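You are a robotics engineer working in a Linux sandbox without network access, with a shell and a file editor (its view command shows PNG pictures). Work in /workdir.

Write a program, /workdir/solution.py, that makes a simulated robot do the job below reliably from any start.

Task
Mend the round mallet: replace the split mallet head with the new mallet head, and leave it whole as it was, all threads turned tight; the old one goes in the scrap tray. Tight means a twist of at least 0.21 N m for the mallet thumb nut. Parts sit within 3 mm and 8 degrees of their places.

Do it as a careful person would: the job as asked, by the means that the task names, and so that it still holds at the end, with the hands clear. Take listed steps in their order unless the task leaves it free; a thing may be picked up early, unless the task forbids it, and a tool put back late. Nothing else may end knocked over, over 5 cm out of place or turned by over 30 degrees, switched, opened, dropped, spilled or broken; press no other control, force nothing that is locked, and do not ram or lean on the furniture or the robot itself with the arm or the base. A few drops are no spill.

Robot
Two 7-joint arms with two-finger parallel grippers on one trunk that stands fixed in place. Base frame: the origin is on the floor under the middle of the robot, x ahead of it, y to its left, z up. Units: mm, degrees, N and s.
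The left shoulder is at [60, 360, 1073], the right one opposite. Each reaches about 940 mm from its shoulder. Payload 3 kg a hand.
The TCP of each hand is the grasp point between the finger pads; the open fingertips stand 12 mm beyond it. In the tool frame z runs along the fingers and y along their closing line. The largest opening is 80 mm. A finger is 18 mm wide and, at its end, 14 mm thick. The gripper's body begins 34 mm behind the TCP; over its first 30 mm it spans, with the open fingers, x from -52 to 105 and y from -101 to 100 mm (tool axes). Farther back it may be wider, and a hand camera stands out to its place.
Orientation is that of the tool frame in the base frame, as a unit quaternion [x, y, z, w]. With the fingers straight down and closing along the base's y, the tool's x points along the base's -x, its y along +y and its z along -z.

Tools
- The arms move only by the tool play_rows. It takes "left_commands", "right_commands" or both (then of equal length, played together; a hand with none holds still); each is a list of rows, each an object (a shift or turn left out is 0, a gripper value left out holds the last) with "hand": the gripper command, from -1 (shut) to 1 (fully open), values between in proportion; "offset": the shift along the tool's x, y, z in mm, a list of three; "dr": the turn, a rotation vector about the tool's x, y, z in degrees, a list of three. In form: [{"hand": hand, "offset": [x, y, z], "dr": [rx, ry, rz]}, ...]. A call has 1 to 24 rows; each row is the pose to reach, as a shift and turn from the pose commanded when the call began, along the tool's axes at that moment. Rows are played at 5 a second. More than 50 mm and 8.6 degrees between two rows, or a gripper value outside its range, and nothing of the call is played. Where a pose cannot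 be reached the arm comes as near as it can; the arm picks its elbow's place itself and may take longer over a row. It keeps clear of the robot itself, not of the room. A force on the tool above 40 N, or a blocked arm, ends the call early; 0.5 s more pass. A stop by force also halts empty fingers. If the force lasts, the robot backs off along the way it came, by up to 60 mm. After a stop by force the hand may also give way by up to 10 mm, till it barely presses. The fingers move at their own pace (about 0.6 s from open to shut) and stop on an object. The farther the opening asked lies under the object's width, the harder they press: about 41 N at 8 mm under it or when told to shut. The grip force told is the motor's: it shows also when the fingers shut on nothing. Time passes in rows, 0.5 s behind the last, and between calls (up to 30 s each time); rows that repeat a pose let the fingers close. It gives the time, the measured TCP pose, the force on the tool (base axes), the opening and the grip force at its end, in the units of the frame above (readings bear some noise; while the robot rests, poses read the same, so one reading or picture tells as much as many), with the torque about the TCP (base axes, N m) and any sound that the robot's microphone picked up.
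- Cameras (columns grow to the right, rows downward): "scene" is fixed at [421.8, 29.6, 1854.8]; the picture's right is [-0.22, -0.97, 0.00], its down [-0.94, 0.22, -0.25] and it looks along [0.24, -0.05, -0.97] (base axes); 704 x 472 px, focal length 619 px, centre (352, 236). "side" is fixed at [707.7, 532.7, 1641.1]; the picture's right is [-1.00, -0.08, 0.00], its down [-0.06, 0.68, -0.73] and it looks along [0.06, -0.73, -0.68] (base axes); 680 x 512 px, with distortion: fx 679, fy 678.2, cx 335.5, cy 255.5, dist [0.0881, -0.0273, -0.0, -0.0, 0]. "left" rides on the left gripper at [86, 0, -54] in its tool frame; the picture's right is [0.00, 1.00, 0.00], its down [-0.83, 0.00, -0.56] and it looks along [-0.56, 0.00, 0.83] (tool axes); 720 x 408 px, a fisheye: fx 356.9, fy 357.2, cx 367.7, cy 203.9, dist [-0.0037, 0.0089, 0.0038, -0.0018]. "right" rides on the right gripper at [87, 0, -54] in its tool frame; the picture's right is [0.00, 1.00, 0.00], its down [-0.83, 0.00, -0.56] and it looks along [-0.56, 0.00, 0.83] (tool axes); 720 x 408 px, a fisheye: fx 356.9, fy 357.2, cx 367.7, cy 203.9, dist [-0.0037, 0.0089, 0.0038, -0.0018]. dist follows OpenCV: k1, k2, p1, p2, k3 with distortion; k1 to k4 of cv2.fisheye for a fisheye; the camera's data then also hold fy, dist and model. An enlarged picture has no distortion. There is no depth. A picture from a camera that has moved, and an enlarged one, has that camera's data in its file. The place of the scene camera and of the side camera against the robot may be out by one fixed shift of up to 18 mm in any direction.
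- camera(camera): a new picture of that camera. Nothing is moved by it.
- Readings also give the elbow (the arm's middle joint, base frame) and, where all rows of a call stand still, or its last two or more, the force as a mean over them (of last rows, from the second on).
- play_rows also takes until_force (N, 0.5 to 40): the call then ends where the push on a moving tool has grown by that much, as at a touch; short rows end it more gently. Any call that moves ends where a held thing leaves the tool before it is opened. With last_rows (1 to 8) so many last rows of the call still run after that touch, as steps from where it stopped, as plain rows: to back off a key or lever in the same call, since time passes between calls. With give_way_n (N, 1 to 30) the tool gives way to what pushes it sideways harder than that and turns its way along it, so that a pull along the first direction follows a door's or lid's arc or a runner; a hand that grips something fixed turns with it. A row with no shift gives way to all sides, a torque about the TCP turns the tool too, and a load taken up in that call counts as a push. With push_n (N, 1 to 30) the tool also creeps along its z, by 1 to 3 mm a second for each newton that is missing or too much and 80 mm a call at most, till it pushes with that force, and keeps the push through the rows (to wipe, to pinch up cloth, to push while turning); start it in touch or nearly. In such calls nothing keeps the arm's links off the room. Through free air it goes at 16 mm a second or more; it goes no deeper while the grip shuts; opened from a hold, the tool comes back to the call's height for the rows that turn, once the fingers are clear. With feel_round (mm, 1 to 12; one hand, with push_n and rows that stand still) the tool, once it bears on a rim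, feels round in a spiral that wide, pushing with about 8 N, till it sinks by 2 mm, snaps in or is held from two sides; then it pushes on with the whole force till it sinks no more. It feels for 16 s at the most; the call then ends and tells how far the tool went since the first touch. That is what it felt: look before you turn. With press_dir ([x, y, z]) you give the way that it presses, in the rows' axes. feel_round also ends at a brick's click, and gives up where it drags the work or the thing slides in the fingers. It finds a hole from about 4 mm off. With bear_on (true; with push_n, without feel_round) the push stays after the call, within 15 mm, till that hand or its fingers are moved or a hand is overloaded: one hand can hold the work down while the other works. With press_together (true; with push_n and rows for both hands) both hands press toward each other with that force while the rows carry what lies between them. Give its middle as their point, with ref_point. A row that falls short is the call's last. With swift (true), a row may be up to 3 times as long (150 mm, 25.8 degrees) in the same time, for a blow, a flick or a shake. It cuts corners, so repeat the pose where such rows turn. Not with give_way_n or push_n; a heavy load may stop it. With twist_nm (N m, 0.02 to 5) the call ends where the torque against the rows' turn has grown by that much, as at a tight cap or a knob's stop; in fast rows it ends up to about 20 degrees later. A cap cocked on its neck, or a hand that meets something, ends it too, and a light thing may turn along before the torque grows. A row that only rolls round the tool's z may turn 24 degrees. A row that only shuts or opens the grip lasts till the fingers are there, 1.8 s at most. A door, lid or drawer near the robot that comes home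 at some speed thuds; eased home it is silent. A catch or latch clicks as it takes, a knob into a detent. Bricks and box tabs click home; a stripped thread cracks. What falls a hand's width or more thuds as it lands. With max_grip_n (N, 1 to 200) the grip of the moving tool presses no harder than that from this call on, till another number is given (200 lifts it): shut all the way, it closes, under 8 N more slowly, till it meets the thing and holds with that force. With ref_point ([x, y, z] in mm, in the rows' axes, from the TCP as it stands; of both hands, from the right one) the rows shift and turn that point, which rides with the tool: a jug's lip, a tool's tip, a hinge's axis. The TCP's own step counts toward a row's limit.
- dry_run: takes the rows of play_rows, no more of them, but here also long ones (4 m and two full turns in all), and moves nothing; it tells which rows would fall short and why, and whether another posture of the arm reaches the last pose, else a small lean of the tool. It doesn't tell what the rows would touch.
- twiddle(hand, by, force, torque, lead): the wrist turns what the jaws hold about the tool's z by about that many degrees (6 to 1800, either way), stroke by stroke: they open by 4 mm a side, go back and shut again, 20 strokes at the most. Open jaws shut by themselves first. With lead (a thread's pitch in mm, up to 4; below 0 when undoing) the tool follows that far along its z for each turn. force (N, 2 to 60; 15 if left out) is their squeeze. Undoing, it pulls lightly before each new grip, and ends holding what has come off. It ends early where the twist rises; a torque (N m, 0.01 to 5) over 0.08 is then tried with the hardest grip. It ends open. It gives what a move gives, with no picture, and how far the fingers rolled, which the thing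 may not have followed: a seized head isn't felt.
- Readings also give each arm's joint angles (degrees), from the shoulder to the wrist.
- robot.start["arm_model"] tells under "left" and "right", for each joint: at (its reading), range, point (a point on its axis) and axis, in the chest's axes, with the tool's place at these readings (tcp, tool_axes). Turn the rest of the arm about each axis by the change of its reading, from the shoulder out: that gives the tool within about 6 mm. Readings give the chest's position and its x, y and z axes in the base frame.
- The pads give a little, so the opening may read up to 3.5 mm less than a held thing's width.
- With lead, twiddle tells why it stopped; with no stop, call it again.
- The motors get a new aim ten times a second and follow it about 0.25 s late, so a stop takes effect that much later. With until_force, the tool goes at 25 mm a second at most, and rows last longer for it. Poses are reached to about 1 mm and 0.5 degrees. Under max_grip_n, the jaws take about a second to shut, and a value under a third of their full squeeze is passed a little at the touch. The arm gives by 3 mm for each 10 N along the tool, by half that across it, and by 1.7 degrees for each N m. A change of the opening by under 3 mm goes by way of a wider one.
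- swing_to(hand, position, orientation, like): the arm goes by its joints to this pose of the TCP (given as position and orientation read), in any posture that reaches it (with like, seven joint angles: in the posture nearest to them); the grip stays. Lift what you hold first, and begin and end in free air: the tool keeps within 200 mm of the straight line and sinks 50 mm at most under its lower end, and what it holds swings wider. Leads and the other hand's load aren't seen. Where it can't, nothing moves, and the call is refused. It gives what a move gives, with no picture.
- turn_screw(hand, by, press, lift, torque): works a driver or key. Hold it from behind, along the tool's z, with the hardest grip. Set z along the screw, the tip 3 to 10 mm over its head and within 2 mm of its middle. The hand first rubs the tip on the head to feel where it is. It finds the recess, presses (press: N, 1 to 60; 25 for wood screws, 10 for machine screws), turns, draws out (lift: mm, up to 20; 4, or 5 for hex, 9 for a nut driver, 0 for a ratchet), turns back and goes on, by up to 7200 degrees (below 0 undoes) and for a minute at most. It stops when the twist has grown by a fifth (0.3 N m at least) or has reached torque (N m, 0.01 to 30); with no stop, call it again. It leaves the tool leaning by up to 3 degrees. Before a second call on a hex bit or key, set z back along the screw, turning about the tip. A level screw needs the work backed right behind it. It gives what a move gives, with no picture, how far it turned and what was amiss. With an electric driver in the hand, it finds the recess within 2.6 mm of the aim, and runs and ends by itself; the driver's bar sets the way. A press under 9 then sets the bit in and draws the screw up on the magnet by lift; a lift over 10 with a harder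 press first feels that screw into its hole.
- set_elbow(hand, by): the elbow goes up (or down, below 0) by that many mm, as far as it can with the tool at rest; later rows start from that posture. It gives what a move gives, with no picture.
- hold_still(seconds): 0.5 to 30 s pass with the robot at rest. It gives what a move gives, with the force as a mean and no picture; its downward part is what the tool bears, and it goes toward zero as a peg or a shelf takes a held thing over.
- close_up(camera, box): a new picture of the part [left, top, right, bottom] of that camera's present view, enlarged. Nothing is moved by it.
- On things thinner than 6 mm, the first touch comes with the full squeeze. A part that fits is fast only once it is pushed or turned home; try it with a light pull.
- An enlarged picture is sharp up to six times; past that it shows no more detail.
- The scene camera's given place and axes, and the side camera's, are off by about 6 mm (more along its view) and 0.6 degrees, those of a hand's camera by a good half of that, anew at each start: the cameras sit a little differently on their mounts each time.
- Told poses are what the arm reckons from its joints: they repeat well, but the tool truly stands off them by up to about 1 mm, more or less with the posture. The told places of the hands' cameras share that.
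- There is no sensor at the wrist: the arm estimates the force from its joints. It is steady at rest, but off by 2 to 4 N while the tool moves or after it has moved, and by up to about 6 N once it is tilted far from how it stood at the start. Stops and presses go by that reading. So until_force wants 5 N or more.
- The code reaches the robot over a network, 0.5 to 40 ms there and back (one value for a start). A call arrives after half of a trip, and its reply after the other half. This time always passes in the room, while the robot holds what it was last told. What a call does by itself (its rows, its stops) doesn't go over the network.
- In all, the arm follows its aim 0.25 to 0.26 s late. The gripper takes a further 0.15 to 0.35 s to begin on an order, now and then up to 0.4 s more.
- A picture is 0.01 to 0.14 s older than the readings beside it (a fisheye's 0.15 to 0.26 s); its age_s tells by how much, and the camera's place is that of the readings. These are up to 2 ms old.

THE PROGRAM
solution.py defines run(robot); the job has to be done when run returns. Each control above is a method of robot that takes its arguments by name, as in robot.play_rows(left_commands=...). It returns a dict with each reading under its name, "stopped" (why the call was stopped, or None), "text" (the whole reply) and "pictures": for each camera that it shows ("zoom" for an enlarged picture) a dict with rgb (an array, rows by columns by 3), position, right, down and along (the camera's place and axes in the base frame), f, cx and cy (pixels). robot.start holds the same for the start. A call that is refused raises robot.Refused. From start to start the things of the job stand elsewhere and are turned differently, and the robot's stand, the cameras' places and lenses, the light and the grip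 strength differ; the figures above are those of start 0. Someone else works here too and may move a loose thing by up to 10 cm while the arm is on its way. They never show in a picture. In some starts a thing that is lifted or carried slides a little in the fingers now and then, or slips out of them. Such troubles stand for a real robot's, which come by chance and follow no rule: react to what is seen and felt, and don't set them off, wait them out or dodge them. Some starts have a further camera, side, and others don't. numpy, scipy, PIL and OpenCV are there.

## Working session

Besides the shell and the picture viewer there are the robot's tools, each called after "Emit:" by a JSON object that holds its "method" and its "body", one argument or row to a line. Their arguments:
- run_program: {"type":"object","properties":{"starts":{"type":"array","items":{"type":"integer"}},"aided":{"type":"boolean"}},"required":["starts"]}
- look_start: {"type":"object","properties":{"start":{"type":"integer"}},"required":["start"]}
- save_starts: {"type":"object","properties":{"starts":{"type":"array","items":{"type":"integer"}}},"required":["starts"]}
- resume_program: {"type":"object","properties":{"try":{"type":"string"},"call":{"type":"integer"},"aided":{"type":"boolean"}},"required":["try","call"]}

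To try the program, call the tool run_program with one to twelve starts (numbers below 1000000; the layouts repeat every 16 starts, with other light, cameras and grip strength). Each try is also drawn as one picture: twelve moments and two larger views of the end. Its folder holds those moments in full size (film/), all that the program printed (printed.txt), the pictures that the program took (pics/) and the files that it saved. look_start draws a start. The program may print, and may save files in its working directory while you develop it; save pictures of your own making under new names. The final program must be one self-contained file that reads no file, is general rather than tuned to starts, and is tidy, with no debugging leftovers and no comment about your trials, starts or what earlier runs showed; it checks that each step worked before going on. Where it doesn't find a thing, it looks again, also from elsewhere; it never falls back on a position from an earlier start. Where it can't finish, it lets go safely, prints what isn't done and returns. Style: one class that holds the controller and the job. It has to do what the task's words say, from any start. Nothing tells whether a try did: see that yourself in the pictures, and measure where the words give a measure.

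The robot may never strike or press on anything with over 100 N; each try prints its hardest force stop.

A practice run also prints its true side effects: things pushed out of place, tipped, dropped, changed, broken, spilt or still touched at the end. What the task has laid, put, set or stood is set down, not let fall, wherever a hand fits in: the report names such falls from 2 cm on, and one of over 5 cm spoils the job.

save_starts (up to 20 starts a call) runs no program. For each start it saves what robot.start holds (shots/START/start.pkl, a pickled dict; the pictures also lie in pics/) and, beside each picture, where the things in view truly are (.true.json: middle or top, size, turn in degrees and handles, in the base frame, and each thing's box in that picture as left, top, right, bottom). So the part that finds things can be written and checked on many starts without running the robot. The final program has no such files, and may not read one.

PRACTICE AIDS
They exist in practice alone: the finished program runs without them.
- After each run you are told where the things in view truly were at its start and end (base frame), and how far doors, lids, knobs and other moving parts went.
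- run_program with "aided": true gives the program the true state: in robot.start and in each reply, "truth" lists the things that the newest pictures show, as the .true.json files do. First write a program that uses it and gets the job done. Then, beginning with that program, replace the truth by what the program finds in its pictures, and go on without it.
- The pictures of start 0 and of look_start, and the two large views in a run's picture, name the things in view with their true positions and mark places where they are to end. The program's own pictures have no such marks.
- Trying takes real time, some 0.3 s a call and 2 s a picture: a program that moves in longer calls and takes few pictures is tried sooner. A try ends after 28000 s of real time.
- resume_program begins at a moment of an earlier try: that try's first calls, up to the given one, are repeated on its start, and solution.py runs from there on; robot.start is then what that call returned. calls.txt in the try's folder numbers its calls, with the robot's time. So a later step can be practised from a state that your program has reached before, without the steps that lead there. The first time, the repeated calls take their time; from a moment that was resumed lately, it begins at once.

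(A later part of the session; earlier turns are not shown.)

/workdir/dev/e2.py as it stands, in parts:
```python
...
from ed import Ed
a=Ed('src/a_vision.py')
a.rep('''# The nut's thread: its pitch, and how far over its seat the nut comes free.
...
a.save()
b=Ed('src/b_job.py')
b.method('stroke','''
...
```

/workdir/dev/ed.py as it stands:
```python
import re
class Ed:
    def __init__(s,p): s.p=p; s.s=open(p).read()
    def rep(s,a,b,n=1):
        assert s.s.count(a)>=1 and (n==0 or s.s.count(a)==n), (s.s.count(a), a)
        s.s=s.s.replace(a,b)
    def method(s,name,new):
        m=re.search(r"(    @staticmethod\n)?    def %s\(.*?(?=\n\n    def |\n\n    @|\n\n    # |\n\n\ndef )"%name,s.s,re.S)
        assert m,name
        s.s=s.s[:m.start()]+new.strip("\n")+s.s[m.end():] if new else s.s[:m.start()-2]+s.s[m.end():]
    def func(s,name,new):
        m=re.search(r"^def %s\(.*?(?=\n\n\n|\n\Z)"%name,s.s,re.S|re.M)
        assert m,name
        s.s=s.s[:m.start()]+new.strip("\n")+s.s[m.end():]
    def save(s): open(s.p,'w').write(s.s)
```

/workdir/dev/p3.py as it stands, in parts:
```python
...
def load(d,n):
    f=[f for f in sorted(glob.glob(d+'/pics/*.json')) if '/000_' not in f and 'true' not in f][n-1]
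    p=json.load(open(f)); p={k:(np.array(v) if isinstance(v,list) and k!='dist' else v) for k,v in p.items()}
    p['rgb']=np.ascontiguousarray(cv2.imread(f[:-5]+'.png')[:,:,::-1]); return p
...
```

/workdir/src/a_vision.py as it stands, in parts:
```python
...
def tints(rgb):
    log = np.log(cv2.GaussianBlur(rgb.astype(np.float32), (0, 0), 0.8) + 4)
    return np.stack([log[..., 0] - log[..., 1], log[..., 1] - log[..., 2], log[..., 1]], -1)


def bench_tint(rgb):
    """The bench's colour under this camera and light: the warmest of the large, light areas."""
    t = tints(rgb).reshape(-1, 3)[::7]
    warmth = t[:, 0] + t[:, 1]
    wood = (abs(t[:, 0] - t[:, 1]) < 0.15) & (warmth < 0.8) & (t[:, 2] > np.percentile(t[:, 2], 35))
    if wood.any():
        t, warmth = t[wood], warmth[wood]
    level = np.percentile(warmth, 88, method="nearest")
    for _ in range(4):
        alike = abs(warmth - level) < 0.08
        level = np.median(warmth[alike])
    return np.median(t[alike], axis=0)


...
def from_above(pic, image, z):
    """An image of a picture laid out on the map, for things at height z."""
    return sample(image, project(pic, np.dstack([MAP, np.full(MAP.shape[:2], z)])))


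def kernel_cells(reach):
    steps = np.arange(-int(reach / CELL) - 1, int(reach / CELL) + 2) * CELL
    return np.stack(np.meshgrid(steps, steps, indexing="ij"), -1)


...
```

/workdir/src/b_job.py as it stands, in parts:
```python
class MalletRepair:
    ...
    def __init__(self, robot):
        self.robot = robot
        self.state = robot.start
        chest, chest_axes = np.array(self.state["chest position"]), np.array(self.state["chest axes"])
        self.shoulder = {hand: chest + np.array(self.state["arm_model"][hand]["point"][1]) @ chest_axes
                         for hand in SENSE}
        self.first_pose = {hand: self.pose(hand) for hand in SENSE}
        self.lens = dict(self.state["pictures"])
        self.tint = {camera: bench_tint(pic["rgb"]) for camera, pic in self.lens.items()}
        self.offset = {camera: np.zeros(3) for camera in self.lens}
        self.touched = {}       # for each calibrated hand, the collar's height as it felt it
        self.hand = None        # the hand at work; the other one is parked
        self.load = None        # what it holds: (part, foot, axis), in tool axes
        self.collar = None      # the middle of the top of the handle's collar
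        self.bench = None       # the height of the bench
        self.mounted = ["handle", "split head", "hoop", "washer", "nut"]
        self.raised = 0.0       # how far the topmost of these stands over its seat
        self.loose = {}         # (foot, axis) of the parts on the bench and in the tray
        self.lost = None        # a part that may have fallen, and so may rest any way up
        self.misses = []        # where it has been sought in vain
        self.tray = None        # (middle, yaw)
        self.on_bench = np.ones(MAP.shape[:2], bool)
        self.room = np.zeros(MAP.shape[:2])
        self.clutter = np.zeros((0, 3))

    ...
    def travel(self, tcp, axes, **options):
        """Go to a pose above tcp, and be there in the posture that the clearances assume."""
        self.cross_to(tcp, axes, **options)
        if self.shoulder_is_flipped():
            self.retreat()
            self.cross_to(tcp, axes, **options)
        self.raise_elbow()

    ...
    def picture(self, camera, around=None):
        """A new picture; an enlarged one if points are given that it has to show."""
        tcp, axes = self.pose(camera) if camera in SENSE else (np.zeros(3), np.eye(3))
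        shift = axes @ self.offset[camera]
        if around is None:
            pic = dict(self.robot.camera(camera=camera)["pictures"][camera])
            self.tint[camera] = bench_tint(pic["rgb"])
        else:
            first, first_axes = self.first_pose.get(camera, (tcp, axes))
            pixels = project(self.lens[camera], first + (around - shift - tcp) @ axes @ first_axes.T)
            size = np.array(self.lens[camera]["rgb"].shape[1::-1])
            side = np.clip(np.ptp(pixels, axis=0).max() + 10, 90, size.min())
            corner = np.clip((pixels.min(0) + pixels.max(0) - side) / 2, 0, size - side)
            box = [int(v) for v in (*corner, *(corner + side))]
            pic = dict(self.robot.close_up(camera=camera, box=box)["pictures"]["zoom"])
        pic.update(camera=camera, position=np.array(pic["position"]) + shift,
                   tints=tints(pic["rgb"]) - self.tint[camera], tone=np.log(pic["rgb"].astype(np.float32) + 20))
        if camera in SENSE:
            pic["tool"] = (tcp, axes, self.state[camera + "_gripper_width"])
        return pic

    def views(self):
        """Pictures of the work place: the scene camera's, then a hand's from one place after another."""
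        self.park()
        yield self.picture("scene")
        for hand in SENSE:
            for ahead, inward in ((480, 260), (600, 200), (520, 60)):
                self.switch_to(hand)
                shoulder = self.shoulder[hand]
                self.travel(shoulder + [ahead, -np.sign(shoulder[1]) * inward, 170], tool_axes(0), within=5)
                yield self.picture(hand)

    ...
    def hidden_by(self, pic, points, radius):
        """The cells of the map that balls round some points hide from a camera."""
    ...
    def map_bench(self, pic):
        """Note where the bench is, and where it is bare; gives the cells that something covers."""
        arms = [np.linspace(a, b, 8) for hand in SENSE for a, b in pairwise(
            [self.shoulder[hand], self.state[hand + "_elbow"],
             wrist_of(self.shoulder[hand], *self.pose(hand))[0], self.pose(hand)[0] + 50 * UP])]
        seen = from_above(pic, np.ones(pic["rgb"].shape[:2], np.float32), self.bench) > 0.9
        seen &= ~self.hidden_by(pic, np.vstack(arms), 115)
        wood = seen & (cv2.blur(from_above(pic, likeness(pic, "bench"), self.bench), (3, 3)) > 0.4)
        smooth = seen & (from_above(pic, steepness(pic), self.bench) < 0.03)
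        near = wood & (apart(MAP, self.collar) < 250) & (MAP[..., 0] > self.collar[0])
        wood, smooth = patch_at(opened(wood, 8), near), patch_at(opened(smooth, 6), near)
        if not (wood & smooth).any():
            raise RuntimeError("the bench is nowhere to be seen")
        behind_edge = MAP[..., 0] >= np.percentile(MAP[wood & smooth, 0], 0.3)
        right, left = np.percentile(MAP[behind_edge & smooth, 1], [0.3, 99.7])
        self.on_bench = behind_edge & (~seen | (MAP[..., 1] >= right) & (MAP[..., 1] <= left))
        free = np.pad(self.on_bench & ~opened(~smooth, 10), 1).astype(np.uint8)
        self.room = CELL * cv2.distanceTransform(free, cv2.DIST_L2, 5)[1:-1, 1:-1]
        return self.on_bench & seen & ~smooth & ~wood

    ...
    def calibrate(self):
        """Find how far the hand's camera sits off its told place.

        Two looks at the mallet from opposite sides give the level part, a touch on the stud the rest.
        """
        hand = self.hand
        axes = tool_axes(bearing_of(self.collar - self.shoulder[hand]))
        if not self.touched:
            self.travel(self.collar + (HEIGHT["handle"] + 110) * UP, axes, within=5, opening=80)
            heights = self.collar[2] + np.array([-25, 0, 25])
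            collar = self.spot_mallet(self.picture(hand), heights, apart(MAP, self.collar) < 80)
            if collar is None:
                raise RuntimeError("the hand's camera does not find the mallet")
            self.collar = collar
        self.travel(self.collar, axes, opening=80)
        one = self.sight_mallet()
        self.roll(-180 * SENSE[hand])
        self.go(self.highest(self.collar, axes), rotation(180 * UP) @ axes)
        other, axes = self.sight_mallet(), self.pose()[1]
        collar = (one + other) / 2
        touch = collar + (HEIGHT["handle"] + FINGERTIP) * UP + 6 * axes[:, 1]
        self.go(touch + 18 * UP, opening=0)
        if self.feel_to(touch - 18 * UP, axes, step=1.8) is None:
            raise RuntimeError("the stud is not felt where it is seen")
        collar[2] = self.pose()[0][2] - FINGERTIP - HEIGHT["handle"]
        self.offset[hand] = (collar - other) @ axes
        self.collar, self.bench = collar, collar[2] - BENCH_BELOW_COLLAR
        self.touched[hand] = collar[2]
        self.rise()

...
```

```bash
cd /workdir && sed -n '/> transfer new head/,$p' runs/030_start125/trace.txt | grep -v "fit#" | cut -c1-170 | sed 's/\[(newhea/(newhea/; s/,(brahoo.*//' | sed -n '28,75p'; grep "fit#5[12]" runs/030_start125/trace.txt | sort -k12 | cut -c1-120 | head -4
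```

```text
 268.9     > look_at scene new head [860.  -60.  849.9]
 268.9      pic#49 call 153 scene zoom (newhea,[860,-61],850)
 268.9     < look_at (0.60,([861.4 -59.9 849.9],[0. 0. 1.])) cpu1.0
 268.9     > look_at scene new head [685.  175.  849.9]
 268.9      pic#50 call 154 scene zoom (newhea,[860,-61],850)
 268.9     < look_at (0.25,None) cpu1.1
 268.9     > look_at scene new head [895.  -62.5 849.9]
 268.9      pic#51 call 155 scene zoom (newhea,[860,-61],850)
 268.9     < look_at (0.32,None) cpu1.1
 268.9   > pick new head mallet
 268.9    > plan new head [861.4 -59.9 849.9] [0. 0. 1.] mallet
 268.9    < plan (right,yaw6/lean30.0)
 279.7    > look_round
 279.7     pic#52 call 158 right wide 
 279.7    < look_round False
 282.9    > look_at right new head [861.4 -59.9 849.9]
 282.9     pic#53 call 160 right zoom (newhea,[860,-61],850)
 282.9    < look_at (0.53,None) cpu1.3
 282.9    !! pick RuntimeError('the new head is not where it was')
 282.9   > recover new head
 284.9     play r 1  [862.  -60.2 966.9] F [0.2 1.8 0.4] Tz 0.07 w 74.9 g 0.1 q [ 17  52   6  64 -20  36  28] 
 289.3    > see_top new head range(0, 103, 5)
 289.3     pic#54 call 164 right zoom (newhea,[860,-61],850)
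 289.3    < see_top False cpu1.8
 289.3       raised 0.00 collar [614.8 -79.7 965.9]
 289.3    > survey new head
 294.6     pic#55 call 166 scene wide 
 294.6     > look_at scene new head [860.  -60.  849.9]
 294.6      pic#56 call 167 scene zoom (newhea,[860,-61],850)
 294.6     < look_at (0.59,([861.4 -59.9 849.9],[0. 0. 1.])) cpu1.2
 294.6     > look_at scene new head [685.  175.  849.9]
 294.6      pic#57 call 168 scene zoom (newhea,[860,-61],850)
 294.6     < look_at (0.26,None) cpu1.2
 294.6     > look_at scene new head [895.  -62.5 849.9]
 294.6      pic#58 call 169 scene zoom (newhea,[860,-61],850)
 294.6     < look_at (0.29,None) cpu1.1
 294.6   > pick new head mallet
 294.6    > plan new head [861.4 -59.9 849.9] [0. 0. 1.] mallet
 294.6    < plan (right,yaw6/lean30.0)
 304.3    > look_round
 304.3     pic#59 call 172 right wide 
 304.3    < look_round False cpu1.0
 307.6    > look_at right new head [861.4 -59.9 849.9]
 307.6     pic#60 call 174 right zoom (newhea,[860,-61],850)
 307.6    < look_at (0.53,None) cpu1.2
 307.6    !! pick RuntimeError('the new head is not where it was')
 307.6   > recover new head
 309.4     play r 1  [861.2 -58.5 967.4] F [-0.7  2.4  0.7] Tz -0.05 w 74.9 g 0.0 q [ 16  52   8  64 -23  36  29] 
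 268.9      fit#51 1 [ 884.9 -101.8  876.2] d [ 7.9 -8.1 -2.3] tilt [21.1 53.2] e0.19
 268.9      fit#51 1 [873.4 -31.9 880.3] d [-3.6 -0.5  1.8] tilt [ 28.4 -49.7] e0.19
 268.9      fit#51 1 [896.  -92.6 880.8] d [1.  5.9 2.3] tilt [ 3.2 57.2] e0.21
 268.9      fit#51 1 [851.8 -53.7 888.6] d [-12.   -9.2  10.1] tilt [ 51.4 -23.6] e0.26
```

```bash
cd /workdir && grep "fit#53" runs/030_start125/trace.txt | head -2; ls runs/030_start125/pics | grep zoom | tr '\n' ' ' | cut -c1-900; python - <<'EOF'
import cv2,numpy as np
ims=[cv2.imread(f'/workdir/runs/030_start125/f0{k}.jpg') for k in (52,53)]
ims=[cv2.resize(i,None,fx=400/i.shape[0],fy=400/i.shape[0]) for i in ims]
cv2.imwrite('/workdir/dev/o.png',np.hstack(ims))
EOF
```

```text
 282.9     fit#53 1 [859.5 -60.6 848.8] d [-1.9 -0.7 -1.1] tilt [0.6 0.4] e0.53
 282.9     fit#53 1 [867.4 -62.6 919.8] d [ 6.  -2.7 -2.1] tilt [-3.7  1.7] e0.27
005_zoom.json 005_zoom.png 009_zoom.json 009_zoom.png 011_zoom.json 011_zoom.png 015_zoom.json 015_zoom.png 026_zoom.json 026_zoom.png 027_zoom.json 027_zoom.png 031_zoom.json 031_zoom.png 067_zoom.json 067_zoom.png 074_zoom.json 074_zoom.png 080_zoom.json 080_zoom.png 084_zoom.json 084_zoom.png 089_zoom.json 089_zoom.png 094_zoom.json 094_zoom.png 095_zoom.json 095_zoom.png 096_zoom.json 096_zoom.png 097_zoom.json 097_zoom.png 099_zoom.json 099_zoom.png 105_zoom.json 105_zoom.png 109_zoom.json 109_zoom.png 114_zoom.json 114_zoom.png 119_zoom.json 119_zoom.png 120_zoom.json 120_zoom.png 121_zoom.json 121_zoom.png 122_zoom.json 122_zoom.png 123_zoom.json 123_zoom.png 124_zoom.json 124_zoom.png 126_zoom.json 126_zoom.png 132_zoom.json 132_zoom.png 137_zoom.json 137_zoom.png 142_zoom.json 142_zoom.png 147_zoom.json 147_zoom.png 149_zoom.json 149_zoom.png 155_zoom.json 155_zoom.png 161_zoom.
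```

View /workdir/dev/o.png

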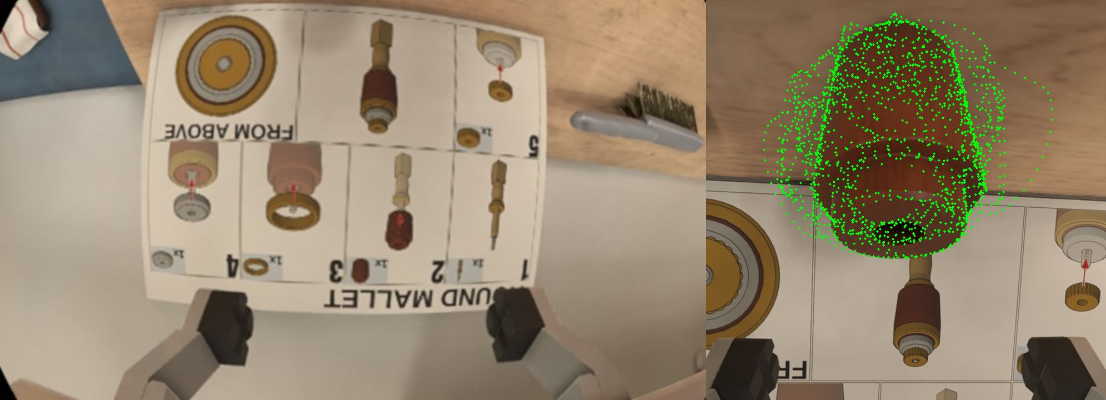

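```bash
cd /workdir && cat > /tmp/e4.py <<'EOF'
import sys; sys.path.insert(0,'dev')
from ed import Ed
a=Ed('src/a_vision.py')
a.rep('''def bench_tint(rgb):
    """The bench's colour under this camera and light: the warmest of the large, light areas."""
    t = tints(rgb).reshape(-1, 3)[::7]
''','''def bench_tint(seen):
    """The bench's colour under this camera and light: the warmest of the large, light areas."""
    t = seen.reshape(-1, 3)[::3]
''')
a.rep('''def kernel_cells(reach):''','''def cells_in(pic, z):
    """The cells of the map that a picture takes in at height z."""
    return from_above(pic, np.ones(pic["rgb"].shape[:2], np.float32), z) > 0.99


def kernel_cells(reach):''')
a.save()
b=Ed('src/b_job.py')
b.rep('''bench_tint(pic["rgb"]) for camera''','''bench_tint(tints(pic["rgb"])) for camera''')
b.rep('''            self.tint[camera] = bench_tint(pic["rgb"])
''','''            self.note_tint(camera, pic)
''')
b.rep('''    def views(self):''','''    def note_tint(self, camera, pic):
        """Take the bench's colour from a picture; once the bench is mapped, only from its bare parts."""
        seen = tints(pic["rgb"])
        if self.room.any():
            seen = from_above(pic, seen, self.bench)[(self.room > 10) & cells_in(pic, self.bench)]
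        if seen.size > 12000:
            self.tint[camera] = bench_tint(seen)

    def views(self):''')
b.rep('''        seen = from_above(pic, np.ones(pic["rgb"].shape[:2], np.float32), self.bench) > 0.9
        seen &= ~self.hidden_by(pic, np.vstack(arms), 115)
''','''        seen = cells_in(pic, self.bench) & ~self.hidden_by(pic, np.vstack(arms), 115)
''')
b.rep('''        self.travel(self.collar, axes, opening=80)
        one =''','''        self.travel(self.collar, axes, opening=80)
        self.picture(hand)
        one =''')
b.rep('''        """Find how far the hand's camera sits off its told place.
''','''        """Find how the hand's camera shows colours, and how far it sits off its told place.
''')
b.save()
EOF
python /tmp/e4.py
cat > dev/c4.py <<'EOF'
import sys,glob,json,pickle
exec(open('src/a_vision.py').read())
np.set_printoptions(precision=2,suppress=True,linewidth=200)
for d in sorted(sum((glob.glob(a) for a in sys.argv[1:]),[])):
    st=pickle.load(open(sorted(glob.glob(d+'/state*.pkl'))[0],'rb')); room=st['room'].astype(float); rows={}
    for f in sorted(glob.glob(d+'/pics/*.json')):
        cam=f.split('_')[-1][:-5]
        if cam not in('left','right','scene') or '/000_' in f: continue
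        p=json.load(open(f)); 
        pic=dict(st['lens'][cam]); pic['rgb']=cv2.imread(f[:-4]+'png')[:,:,::-1]
        for k in('position','right','down','along'):
            if k in p: pic[k]=np.array(p[k])
        t=tints(pic['rgb']); s=from_above(pic,t,850.)[(room>10)&cells_in(pic,850.)]
        rows.setdefault(cam,[]).append(np.r_[bench_tint(t),bench_tint(s) if s.size>12000 else [np.nan]*3,len(s)])
    for cam,r in rows.items():
        r=np.array(r); print(d[5:],'%-5s'%cam,len(r),'old',np.median(r[:,:3],0),'ptp',np.ptp(r[:,:3],axis=0),'| new',np.nanmedian(r[:,3:6],0),'ptp',np.nanmax(r[:,3:6],0)-np.nanmin(r[:,3:6],0),'n',int(r[:,6].min()),int(np.median(r[:,6])),'nan',np.isnan(r[:,3]).sum())
EOF
cat runs/030_start125/pics/143_left.json 2>/dev/null | head -c 600; ls runs/030_start125/pics | grep -v zoom | head -30 | tr '\n' ' '; python dev/c4.py 'runs/030_*' 'runs/020_start10[0-7]' 2>&1 | grep -v Warn | cut -c1-170
```

```text
000_left.json 000_left.png 000_right.json 000_right.png 000_scene.json 000_scene.png 000_side.json 000_side.png 004_scene.json 004_scene.png 008_right.json 008_right.png 023_scene.json 023_scene.png 024_scene.json 024_scene.png 025_scene.json 025_scene.png 072_right.json 072_right.png 093_right.json 093_right.png 118_right.json 118_right.png 146_right.json 146_right.png 171_left.json 171_left.png 181_scene.json 181_scene.png 020_start100 scene 6 old [0.21 0.24 5.01] ptp [0.   0.   0.01] | new [0.21 0.23 5.08] ptp [0.   0.   0.01] n 49009 49009 nan 0
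020_start100 right 4 old [0.18 0.19 5.14] ptp [0.01 0.01 0.1 ] | new [0.18 0.19 5.18] ptp [0.01 0.01 0.08] n 41200 45364 nan 0
020_start100 left  5 old [0.25 0.26 5.07] ptp [0.01 0.03 0.12] | new [0.24 0.25 5.11] ptp [0.01 0.02 0.21] n 18686 29723 nan 0
020_start101 scene 7 old [0.23 0.26 4.89] ptp [0.   0.   0.01] | new [0.23 0.26 4.93] ptp [0.   0.   0.01] n 42778 42778 nan 0
020_start101 right 4 old [0.14 0.22 4.93] ptp [0.   0.01 0.19] | new [0.14 0.23 5.05] ptp [0.   0.01 0.1 ] n 35778 37233 nan 0
020_start101 left  7 old [0.3  0.3  4.87] ptp [0.01 0.02 0.13] | new [0.3  0.3  4.87] ptp [0.01 0.02 0.15] n 19684 25522 nan 0
020_start102 scene 6 old [0.19 0.19 5.04] ptp [0.   0.   0.02] | new [0.19 0.19 5.07] ptp [0.   0.   0.02] n 48468 48468 nan 0
020_start102 right 9 old [0.16 0.18 5.15] ptp [0.01 0.01 0.15] | new [0.16 0.18 5.23] ptp [0.01 0.01 0.16] n 25812 38047 nan 0
020_start103 scene 7 old [0.15 0.17 5.02] ptp [0.   0.   0.01] | new [0.15 0.17 5.07] ptp [0.   0.   0.01] n 29605 29605 nan 0
020_start103 right 6 old [0.21 0.22 4.9 ] ptp [0.01 0.01 0.17] | new [0.21 0.21 4.99] ptp [0.   0.01 0.19] n 27355 28532 nan 0
020_start103 left  6 old [0.15 0.18 4.86] ptp [0.   0.01 0.14] | new [0.15 0.18 4.9 ] ptp [0.   0.01 0.08] n 17154 26128 nan 0
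020_start104 scene 7 old [0.17 0.22 5.09] ptp [0.   0.   0.01] | new [0.17 0.22 5.14] ptp [0.   0.   0.01] n 46731 46731 nan 0
020_start104 right 4 old [0.18 0.23 5.24] ptp [0.03 0.03 0.15] | new [0.16 0.24 5.39] ptp [0.07 0.   0.09] n 22770 44705 nan 0
020_start104 left  6 old [0.21 0.24 5.18] ptp [0.01 0.01 0.24] | new [0.21 0.24 5.22] ptp [0.02 0.01 0.16] n 16788 31907 nan 0
020_start105 scene 7 old [0.2  0.26 5.04] ptp [0.   0.   0.01] | new [0.2  0.25 5.09] ptp [0.   0.   0.01] n 43405 43405 nan 0
020_start105 right 6 old [0.2  0.27 5.  ] ptp [0.02 0.02 0.05] | new [0.21 0.28 5.08] ptp [0.01 0.01 0.08] n 35880 38426 nan 0
020_start105 left  4 old [0.19 0.27 5.11] ptp [0.01 0.01 0.06] | new [0.18 0.27 5.13] ptp [0.01 0.01 0.09] n 21845 36843 nan 0
020_start106 scene 7 old [0.3  0.36 4.65] ptp [0.   0.   0.01] | new [0.28 0.35 4.75] ptp [0.   0.   0.01] n 38520 38520 nan 0
020_start106 left  11 old [0.29 0.32 4.87] ptp [0.03 0.05 0.23] | new [0.28 0.31 4.93] ptp [0.06 0.06 0.21] n 16288 24311 nan 0
020_start107 scene 6 old [0.18 0.27 5.34] ptp [0. 0. 0.] | new [0.14 0.27 5.41] ptp [0. 0. 0.] n 26140 26140 nan 0
020_start107 left  9 old [0.21 0.28 5.05] ptp [0.01 0.02 0.09] | new [0.2  0.27 5.11] ptp [0.01 0.01 0.07] n 17459 23309 nan 0
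020_start107 right 1 old [0.22 0.32 5.11] ptp [0. 0. 0.] | new [0.22 0.31 5.14] ptp [0. 0. 0.] n 19819 19819 nan 0
030_start124 scene 6 old [0.16 0.22 5.16] ptp [0.   0.   0.01] | new [0.15 0.22 5.21] ptp [0.   0.   0.01] n 47855 47855 nan 0
030_start124 right 6 old [0.14 0.2  5.13] ptp [0.02 0.02 0.24] | new [0.14 0.2  5.23] ptp [0.02 0.01 0.27] n 22602 35166 nan 0
030_start124 left  3 old [0.12 0.18 5.07] ptp [0.02 0.02 0.34] | new [0.12 0.18 5.08] ptp [0.03 0.02 0.42] n 13709 25541 nan 0
030_start125 scene 9 old [0.18 0.26 4.97] ptp [0. 0. 0.] | new [0.17 0.26 5.02] ptp [0. 0. 0.] n 43054 43054 nan 0
030_start125 right 18 old [0.22 0.28 5.01] ptp [0.15 0.17 0.27] | new [0.22 0.28 5.02] ptp [0.01 0.01 0.17] n 5656 37465 nan 0
030_start125 left  10 old [0.21 0.27 4.97] ptp [0.03 0.03 0.16] | new [0.2  0.27 4.99] ptp [0.02 0.03 0.17] n 5646 43058 nan 0
030_start126 scene 7 old [0.2  0.25 4.79] ptp [0. 0. 0.] | new [0.19 0.24 4.83] ptp [0.   0.   0.01] n 31476 31476 nan 0
030_start126 left  10 old [0.19 0.25 4.98] ptp [0.01 0.02 0.15] | new [0.18 0.25 5.02] ptp [0.02 0.04 0.16] n 19418 24371 nan 0
030_start126 right 2 old [0.17 0.26 5.07] ptp [0.   0.   0.07] | new [0.17 0.26 5.11] ptp [0.   0.   0.05] n 13856 21105 nan 0
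030_start129 scene 7 old [0.27 0.27 5.09] ptp [0. 0. 0.] | new [0.27 0.27 5.12] ptp [0. 0. 0.] n 45599 45599 nan 0
030_start129 right 6 old [0.24 0.27 4.95] ptp [0.01 0.01 0.11] | new [0.24 0.27 5.01] ptp [0.   0.01 0.07] n 25201 36110 nan 0
030_start129 left  5 old [0.24 0.26 4.98] ptp [0.01 0.01 0.1 ] | new [0.24 0.26 5.  ] ptp [0.   0.01 0.08] n 26083 31008 nan 0
```

```bash
cd /workdir && sed -i 's/bench_tint(s) if s.size/np.median(s,0) if s.size/' dev/c4.py && python dev/c4.py 'runs/030_*' 'runs/020_start10[0-7]' 2>&1 | grep -v Warn | cut -c1-125 | sed 's/_start/ /'
```

```text
020 100 scene 6 old [0.21 0.24 5.01] ptp [0.   0.   0.01] | new [0.21 0.24 5.03] ptp [0.   0.   0.01] n 49009 49009 nan 
020 100 right 4 old [0.18 0.19 5.14] ptp [0.01 0.01 0.1 ] | new [0.18 0.19 5.13] ptp [0.02 0.01 0.11] n 41200 45364 nan 
020 100 left  5 old [0.25 0.26 5.07] ptp [0.01 0.03 0.12] | new [0.25 0.26 5.08] ptp [0.01 0.02 0.21] n 18686 29723 nan 
020 101 scene 7 old [0.23 0.26 4.89] ptp [0.   0.   0.01] | new [0.23 0.26 4.89] ptp [0.   0.   0.01] n 42778 42778 nan 
020 101 right 4 old [0.14 0.22 4.93] ptp [0.   0.01 0.19] | new [0.12 0.2  4.86] ptp [0.08 0.1  0.24] n 35778 37233 nan 
020 101 left  7 old [0.3  0.3  4.87] ptp [0.01 0.02 0.13] | new [0.3  0.29 4.81] ptp [0.01 0.03 0.12] n 19684 25522 nan 
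020 102 scene 6 old [0.19 0.19 5.04] ptp [0.   0.   0.02] | new [0.19 0.19 5.04] ptp [0.   0.   0.02] n 48468 48468 nan 
020 102 right 9 old [0.16 0.18 5.15] ptp [0.01 0.01 0.15] | new [0.16 0.18 5.16] ptp [0.01 0.01 0.28] n 25812 38047 nan 
020 103 scene 7 old [0.15 0.17 5.02] ptp [0.   0.   0.01] | new [0.15 0.17 5.03] ptp [0.   0.   0.01] n 29605 29605 nan 
020 103 right 6 old [0.21 0.22 4.9 ] ptp [0.01 0.01 0.17] | new [0.21 0.21 4.92] ptp [0.   0.01 0.2 ] n 27355 28532 nan 
020 103 left  6 old [0.15 0.18 4.86] ptp [0.   0.01 0.14] | new [0.16 0.19 4.81] ptp [0.   0.02 0.12] n 17154 26128 nan 
020 104 scene 7 old [0.17 0.22 5.09] ptp [0.   0.   0.01] | new [0.17 0.22 5.1 ] ptp [0.   0.   0.01] n 46731 46731 nan 
020 104 right 4 old [0.18 0.23 5.24] ptp [0.03 0.03 0.15] | new [0.16 0.23 5.32] ptp [0.06 0.01 0.15] n 22770 44705 nan 
020 104 left  6 old [0.21 0.24 5.18] ptp [0.01 0.01 0.24] | new [0.21 0.24 5.13] ptp [0.01 0.01 0.15] n 16788 31907 nan 
020 105 scene 7 old [0.2  0.26 5.04] ptp [0.   0.   0.01] | new [0.2  0.26 5.05] ptp [0.   0.   0.01] n 43405 43405 nan 
020 105 right 6 old [0.2  0.27 5.  ] ptp [0.02 0.02 0.05] | new [0.2  0.27 5.  ] ptp [0.07 0.08 0.98] n 35880 38426 nan 
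020 105 left  4 old [0.19 0.27 5.11] ptp [0.01 0.01 0.06] | new [0.18 0.27 5.08] ptp [0.01 0.01 0.1 ] n 21845 36843 nan 
020 106 scene 7 old [0.3  0.36 4.65] ptp [0.   0.   0.01] | new [0.29 0.35 4.72] ptp [0.   0.   0.01] n 38520 38520 nan 
020 106 left  11 old [0.29 0.32 4.87] ptp [0.03 0.05 0.23] | new [0.28 0.31 4.89] ptp [0.04 0.05 0.19] n 16288 24311 nan
020 107 scene 6 old [0.18 0.27 5.34] ptp [0. 0. 0.] | new [0.15 0.27 5.4 ] ptp [0.01 0.   0.01] n 26140 26140 nan 0
020 107 left  9 old [0.21 0.28 5.05] ptp [0.01 0.02 0.09] | new [0.21 0.27 5.06] ptp [0.01 0.01 0.09] n 17459 23309 nan 
020 107 right 1 old [0.22 0.32 5.11] ptp [0. 0. 0.] | new [0.21 0.31 5.07] ptp [0. 0. 0.] n 19819 19819 nan 0
030 124 scene 6 old [0.16 0.22 5.16] ptp [0.   0.   0.01] | new [0.16 0.22 5.17] ptp [0.   0.   0.01] n 47855 47855 nan 
030 124 right 6 old [0.14 0.2  5.13] ptp [0.02 0.02 0.24] | new [0.13 0.2  5.16] ptp [0.02 0.01 0.29] n 22602 35166 nan 
030 124 left  3 old [0.12 0.18 5.07] ptp [0.02 0.02 0.34] | new [0.12 0.18 5.04] ptp [0.02 0.02 0.41] n 13709 25541 nan 
030 125 scene 9 old [0.18 0.26 4.97] ptp [0. 0. 0.] | new [0.18 0.27 4.99] ptp [0. 0. 0.] n 43054 43054 nan 0
030 125 right 18 old [0.22 0.28 5.01] ptp [0.15 0.17 0.27] | new [0.22 0.28 4.99] ptp [0.01 0.01 0.16] n 5656 37465 nan 
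030 125 left  10 old [0.21 0.27 4.97] ptp [0.03 0.03 0.16] | new [0.21 0.27 4.96] ptp [0.03 0.03 0.17] n 5646 43058 nan 
030 126 scene 7 old [0.2  0.25 4.79] ptp [0. 0. 0.] | new [0.2  0.24 4.8 ] ptp [0.   0.   0.01] n 31476 31476 nan 0
030 126 left  10 old [0.19 0.25 4.98] ptp [0.01 0.02 0.15] | new [0.18 0.24 4.99] ptp [0.01 0.03 0.16] n 19418 24371 nan
030 126 right 2 old [0.17 0.26 5.07] ptp [0.   0.   0.07] | new [0.17 0.26 5.08] ptp [0.   0.   0.06] n 13856 21105 nan 
030 129 scene 7 old [0.27 0.27 5.09] ptp [0. 0. 0.] | new [0.27 0.27 5.1 ] ptp [0. 0. 0.] n 45599 45599 nan 0
030 129 right 6 old [0.24 0.27 4.95] ptp [0.01 0.01 0.11] | new [0.24 0.27 4.96] ptp [0.01 0.02 0.09] n 25201 36110 nan 
030 129 left  5 old [0.24 0.26 4.98] ptp [0.01 0.01 0.1 ] | new [0.24 0.26 4.97] ptp [0.   0.01 0.1 ] n 26083 31008 nan 
```

```bash
cd /workdir && cat > /tmp/e5.py <<'EOF'
import sys; sys.path.insert(0,'dev')
from ed import Ed
a=Ed('src/a_vision.py')
a.rep('''    if wood.any():
''','''    wood &= t[:, 0] + t[:, 2] < np.log(252)
    if wood.any():
''')
a.save()
EOF
sed -i 's/np.median(s,0) if s.size/bench_tint2(s) if s.size/; s/^np.set_print/exec(open("dev\/bt2.py").read())\nnp.set_print/' dev/c4.py; cat > dev/bt2.py <<'EOF'
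def bench_tint2(seen):
    t = seen.reshape(-1, 3)[::3]
    warmth = t[:, 0] + t[:, 1]
    wood = (abs(t[:, 0] - t[:, 1]) < 0.15) & (warmth < 0.8) & (t[:, 2] > np.percentile(t[:, 2], 20))
    wood &= t[:, 0] + t[:, 2] < np.log(252)
    if wood.any():
        t, warmth = t[wood], warmth[wood]
    level = np.percentile(warmth, 88, method="nearest")
    for _ in range(4):
        alike = abs(warmth - level) < 0.08
        level = np.median(warmth[alike])
    return np.median(t[alike], axis=0)
EOF
python dev/c4.py 'runs/030_start125' 'runs/020_start10[14-9]' 'runs/020_start11*' 2>&1 | grep -v Warn | cut -c1-108 | sed 's/_start/ /'
```

```text
020 101 scene 7 old [0.23 0.26 4.89] ptp [0.   0.   0.01] | new [0.23 0.26 4.91] ptp [0.   0.   0.01] n
020 101 right 4 old [0.14 0.22 4.93] ptp [0.   0.01 0.19] | new [0.14 0.23 5.05] ptp [0.   0.01 0.08] n
020 101 left  7 old [0.3  0.3  4.87] ptp [0.01 0.02 0.13] | new [0.3  0.3  4.83] ptp [0.01 0.02 0.16] n
020 104 scene 7 old [0.17 0.22 5.09] ptp [0.   0.   0.01] | new [0.17 0.22 5.13] ptp [0.   0.   0.01] n
020 104 right 4 old [0.18 0.23 5.24] ptp [0.03 0.03 0.15] | new [0.2  0.22 5.25] ptp [0.09 0.05 0.22] n
020 104 left  6 old [0.21 0.24 5.18] ptp [0.01 0.01 0.24] | new [0.21 0.24 5.17] ptp [0.02 0.01 0.12] n
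020 105 scene 7 old [0.2  0.26 5.04] ptp [0.   0.   0.01] | new [0.2  0.26 5.07] ptp [0.   0.   0.01] n
020 105 right 6 old [0.2  0.27 5.  ] ptp [0.02 0.02 0.05] | new [0.21 0.28 5.07] ptp [0.01 0.01 0.06] n
020 105 left  4 old [0.19 0.27 5.11] ptp [0.01 0.01 0.06] | new [0.18 0.27 5.12] ptp [0.01 0.01 0.1 ] n
020 106 scene 7 old [0.3  0.36 4.65] ptp [0.   0.   0.01] | new [0.29 0.36 4.71] ptp [0.   0.   0.01] n
020 106 left  11 old [0.29 0.32 4.87] ptp [0.03 0.05 0.23] | new [0.28 0.32 4.91] ptp [0.05 0.06 0.23] 
020 107 scene 6 old [0.18 0.27 5.34] ptp [0. 0. 0.] | new [0.18 0.27 5.34] ptp [0.01 0.01 0.01] n 26140
020 107 left  9 old [0.21 0.28 5.05] ptp [0.01 0.02 0.09] | new [0.21 0.27 5.08] ptp [0.01 0.01 0.09] n
020 107 right 1 old [0.22 0.32 5.11] ptp [0. 0. 0.] | new [0.21 0.31 5.13] ptp [0. 0. 0.] n 19819 19819
020 108 scene 6 old [0.2  0.22 5.26] ptp [0. 0. 0.] | new [0.2  0.22 5.28] ptp [0. 0. 0.] n 33228 33228
020 108 left  6 old [0.16 0.21 5.14] ptp [0.01 0.01 0.14] | new [0.16 0.21 5.16] ptp [0.01 0.01 0.11] n
020 108 right 4 old [0.26 0.27 5.08] ptp [0.02 0.01 0.09] | new [0.26 0.27 5.1 ] ptp [0.01 0.01 0.09] n
020 109 scene 7 old [0.2  0.26 4.89] ptp [0.   0.   0.03] | new [0.19 0.25 4.96] ptp [0.   0.   0.03] n
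020 109 right 8 old [0.17 0.22 4.9 ] ptp [0.02 0.02 0.16] | new [0.18 0.23 4.9 ] ptp [0.01 0.01 0.19] n
020 109 left  3 old [0.21 0.25 4.88] ptp [0.01 0.01 0.13] | new [0.21 0.25 4.96] ptp [0.   0.01 0.12] n
020 110 scene 7 old [0.19 0.22 5.08] ptp [0. 0. 0.] | new [0.17 0.2  5.05] ptp [0.   0.   0.01] n 32169
020 110 left  8 old [0.22 0.22 4.94] ptp [0.03 0.04 0.16] | new [0.22 0.22 4.91] ptp [0.02 0.03 0.18] n
020 110 right 2 old [0.21 0.24 4.93] ptp [0.01 0.01 0.13] | new [0.21 0.24 5.  ] ptp [0.   0.   0.06] n
020 111 scene 6 old [0.27 0.33 4.94] ptp [0.   0.   0.03] | new [0.25 0.3  5.07] ptp [0.   0.   0.01] n
020 111 right 5 old [0.24 0.28 5.03] ptp [0.02 0.02 0.19] | new [0.26 0.3  5.  ] ptp [0.02 0.03 0.12] n
020 111 left  4 old [0.23 0.29 5.1 ] ptp [0.   0.01 0.21] | new [0.23 0.29 5.12] ptp [0.   0.   0.17] n
030 125 scene 9 old [0.18 0.26 4.97] ptp [0. 0. 0.] | new [0.17 0.26 5.  ] ptp [0. 0. 0.] n 43054 43054
030 125 right 18 old [0.22 0.28 5.01] ptp [0.15 0.17 0.27] | new [0.22 0.28 5.01] ptp [0.01 0.01 0.16] 
030 125 left  10 old [0.21 0.27 4.97] ptp [0.03 0.03 0.16] | new [0.2  0.27 4.98] ptp [0.03 0.03 0.17] 
```

```bash
cd /workdir && python /tmp/e5.py && python - <<'EOF'
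import sys; sys.path.insert(0,'dev')
from ed import Ed
a=Ed('src/a_vision.py')
a.rep('''    wood = (abs(t[:, 0] - t[:, 1]) < 0.15) & (warmth < 0.8) & (t[:, 2] > np.percentile(t[:, 2], 35))
    wood &= t[:, 0] + t[:, 2] < np.log(252)
''','''    well_lit = (t[:, 2] > np.percentile(t[:, 2], 35)) & (t[:, 0] + t[:, 2] < np.log(252))
    wood = well_lit & (abs(t[:, 0] - t[:, 1]) < 0.15) & (warmth < 0.8)
''')
a.save()
EOF
cat > /tmp/t1.py <<'EOF'
import glob,pickle,numpy as np,cv2
ns={}; exec(open('src_v5/a_vision.py').read(),ns); old=ns['bench_tint']
exec(open('src/a_vision.py').read())
np.set_printoptions(precision=2,suppress=True)
for f in sorted(glob.glob('shots/*/start.pkl')):
    st=pickle.load(open(f,'rb'))
    for c in ('scene','left','right'):
        rgb=st['pictures'][c]['rgb']; a,b=old(rgb),bench_tint(tints(rgb))
        if np.abs(a-b)[:2].max()>0.015 or abs(a-b)[2]>0.06: print(f,c,a,b)
EOF
python /tmp/t1.py; ./build.sh
```

```text
shots/10/start.pkl left [0.12 0.2  5.41] [0.13 0.22 5.32]
shots/14/start.pkl left [0.16 0.2  5.35] [0.19 0.21 5.22]
shots/24/start.pkl left [0.24 0.24 5.27] [0.26 0.25 5.09]
shots/25/start.pkl left [0.19 0.24 5.35] [0.22 0.24 5.2 ]
shots/28/start.pkl left [0.17 0.2  5.37] [0.18 0.2  5.3 ]
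shots/29/start.pkl left [0.17 0.18 5.28] [0.18 0.19 5.17]
```

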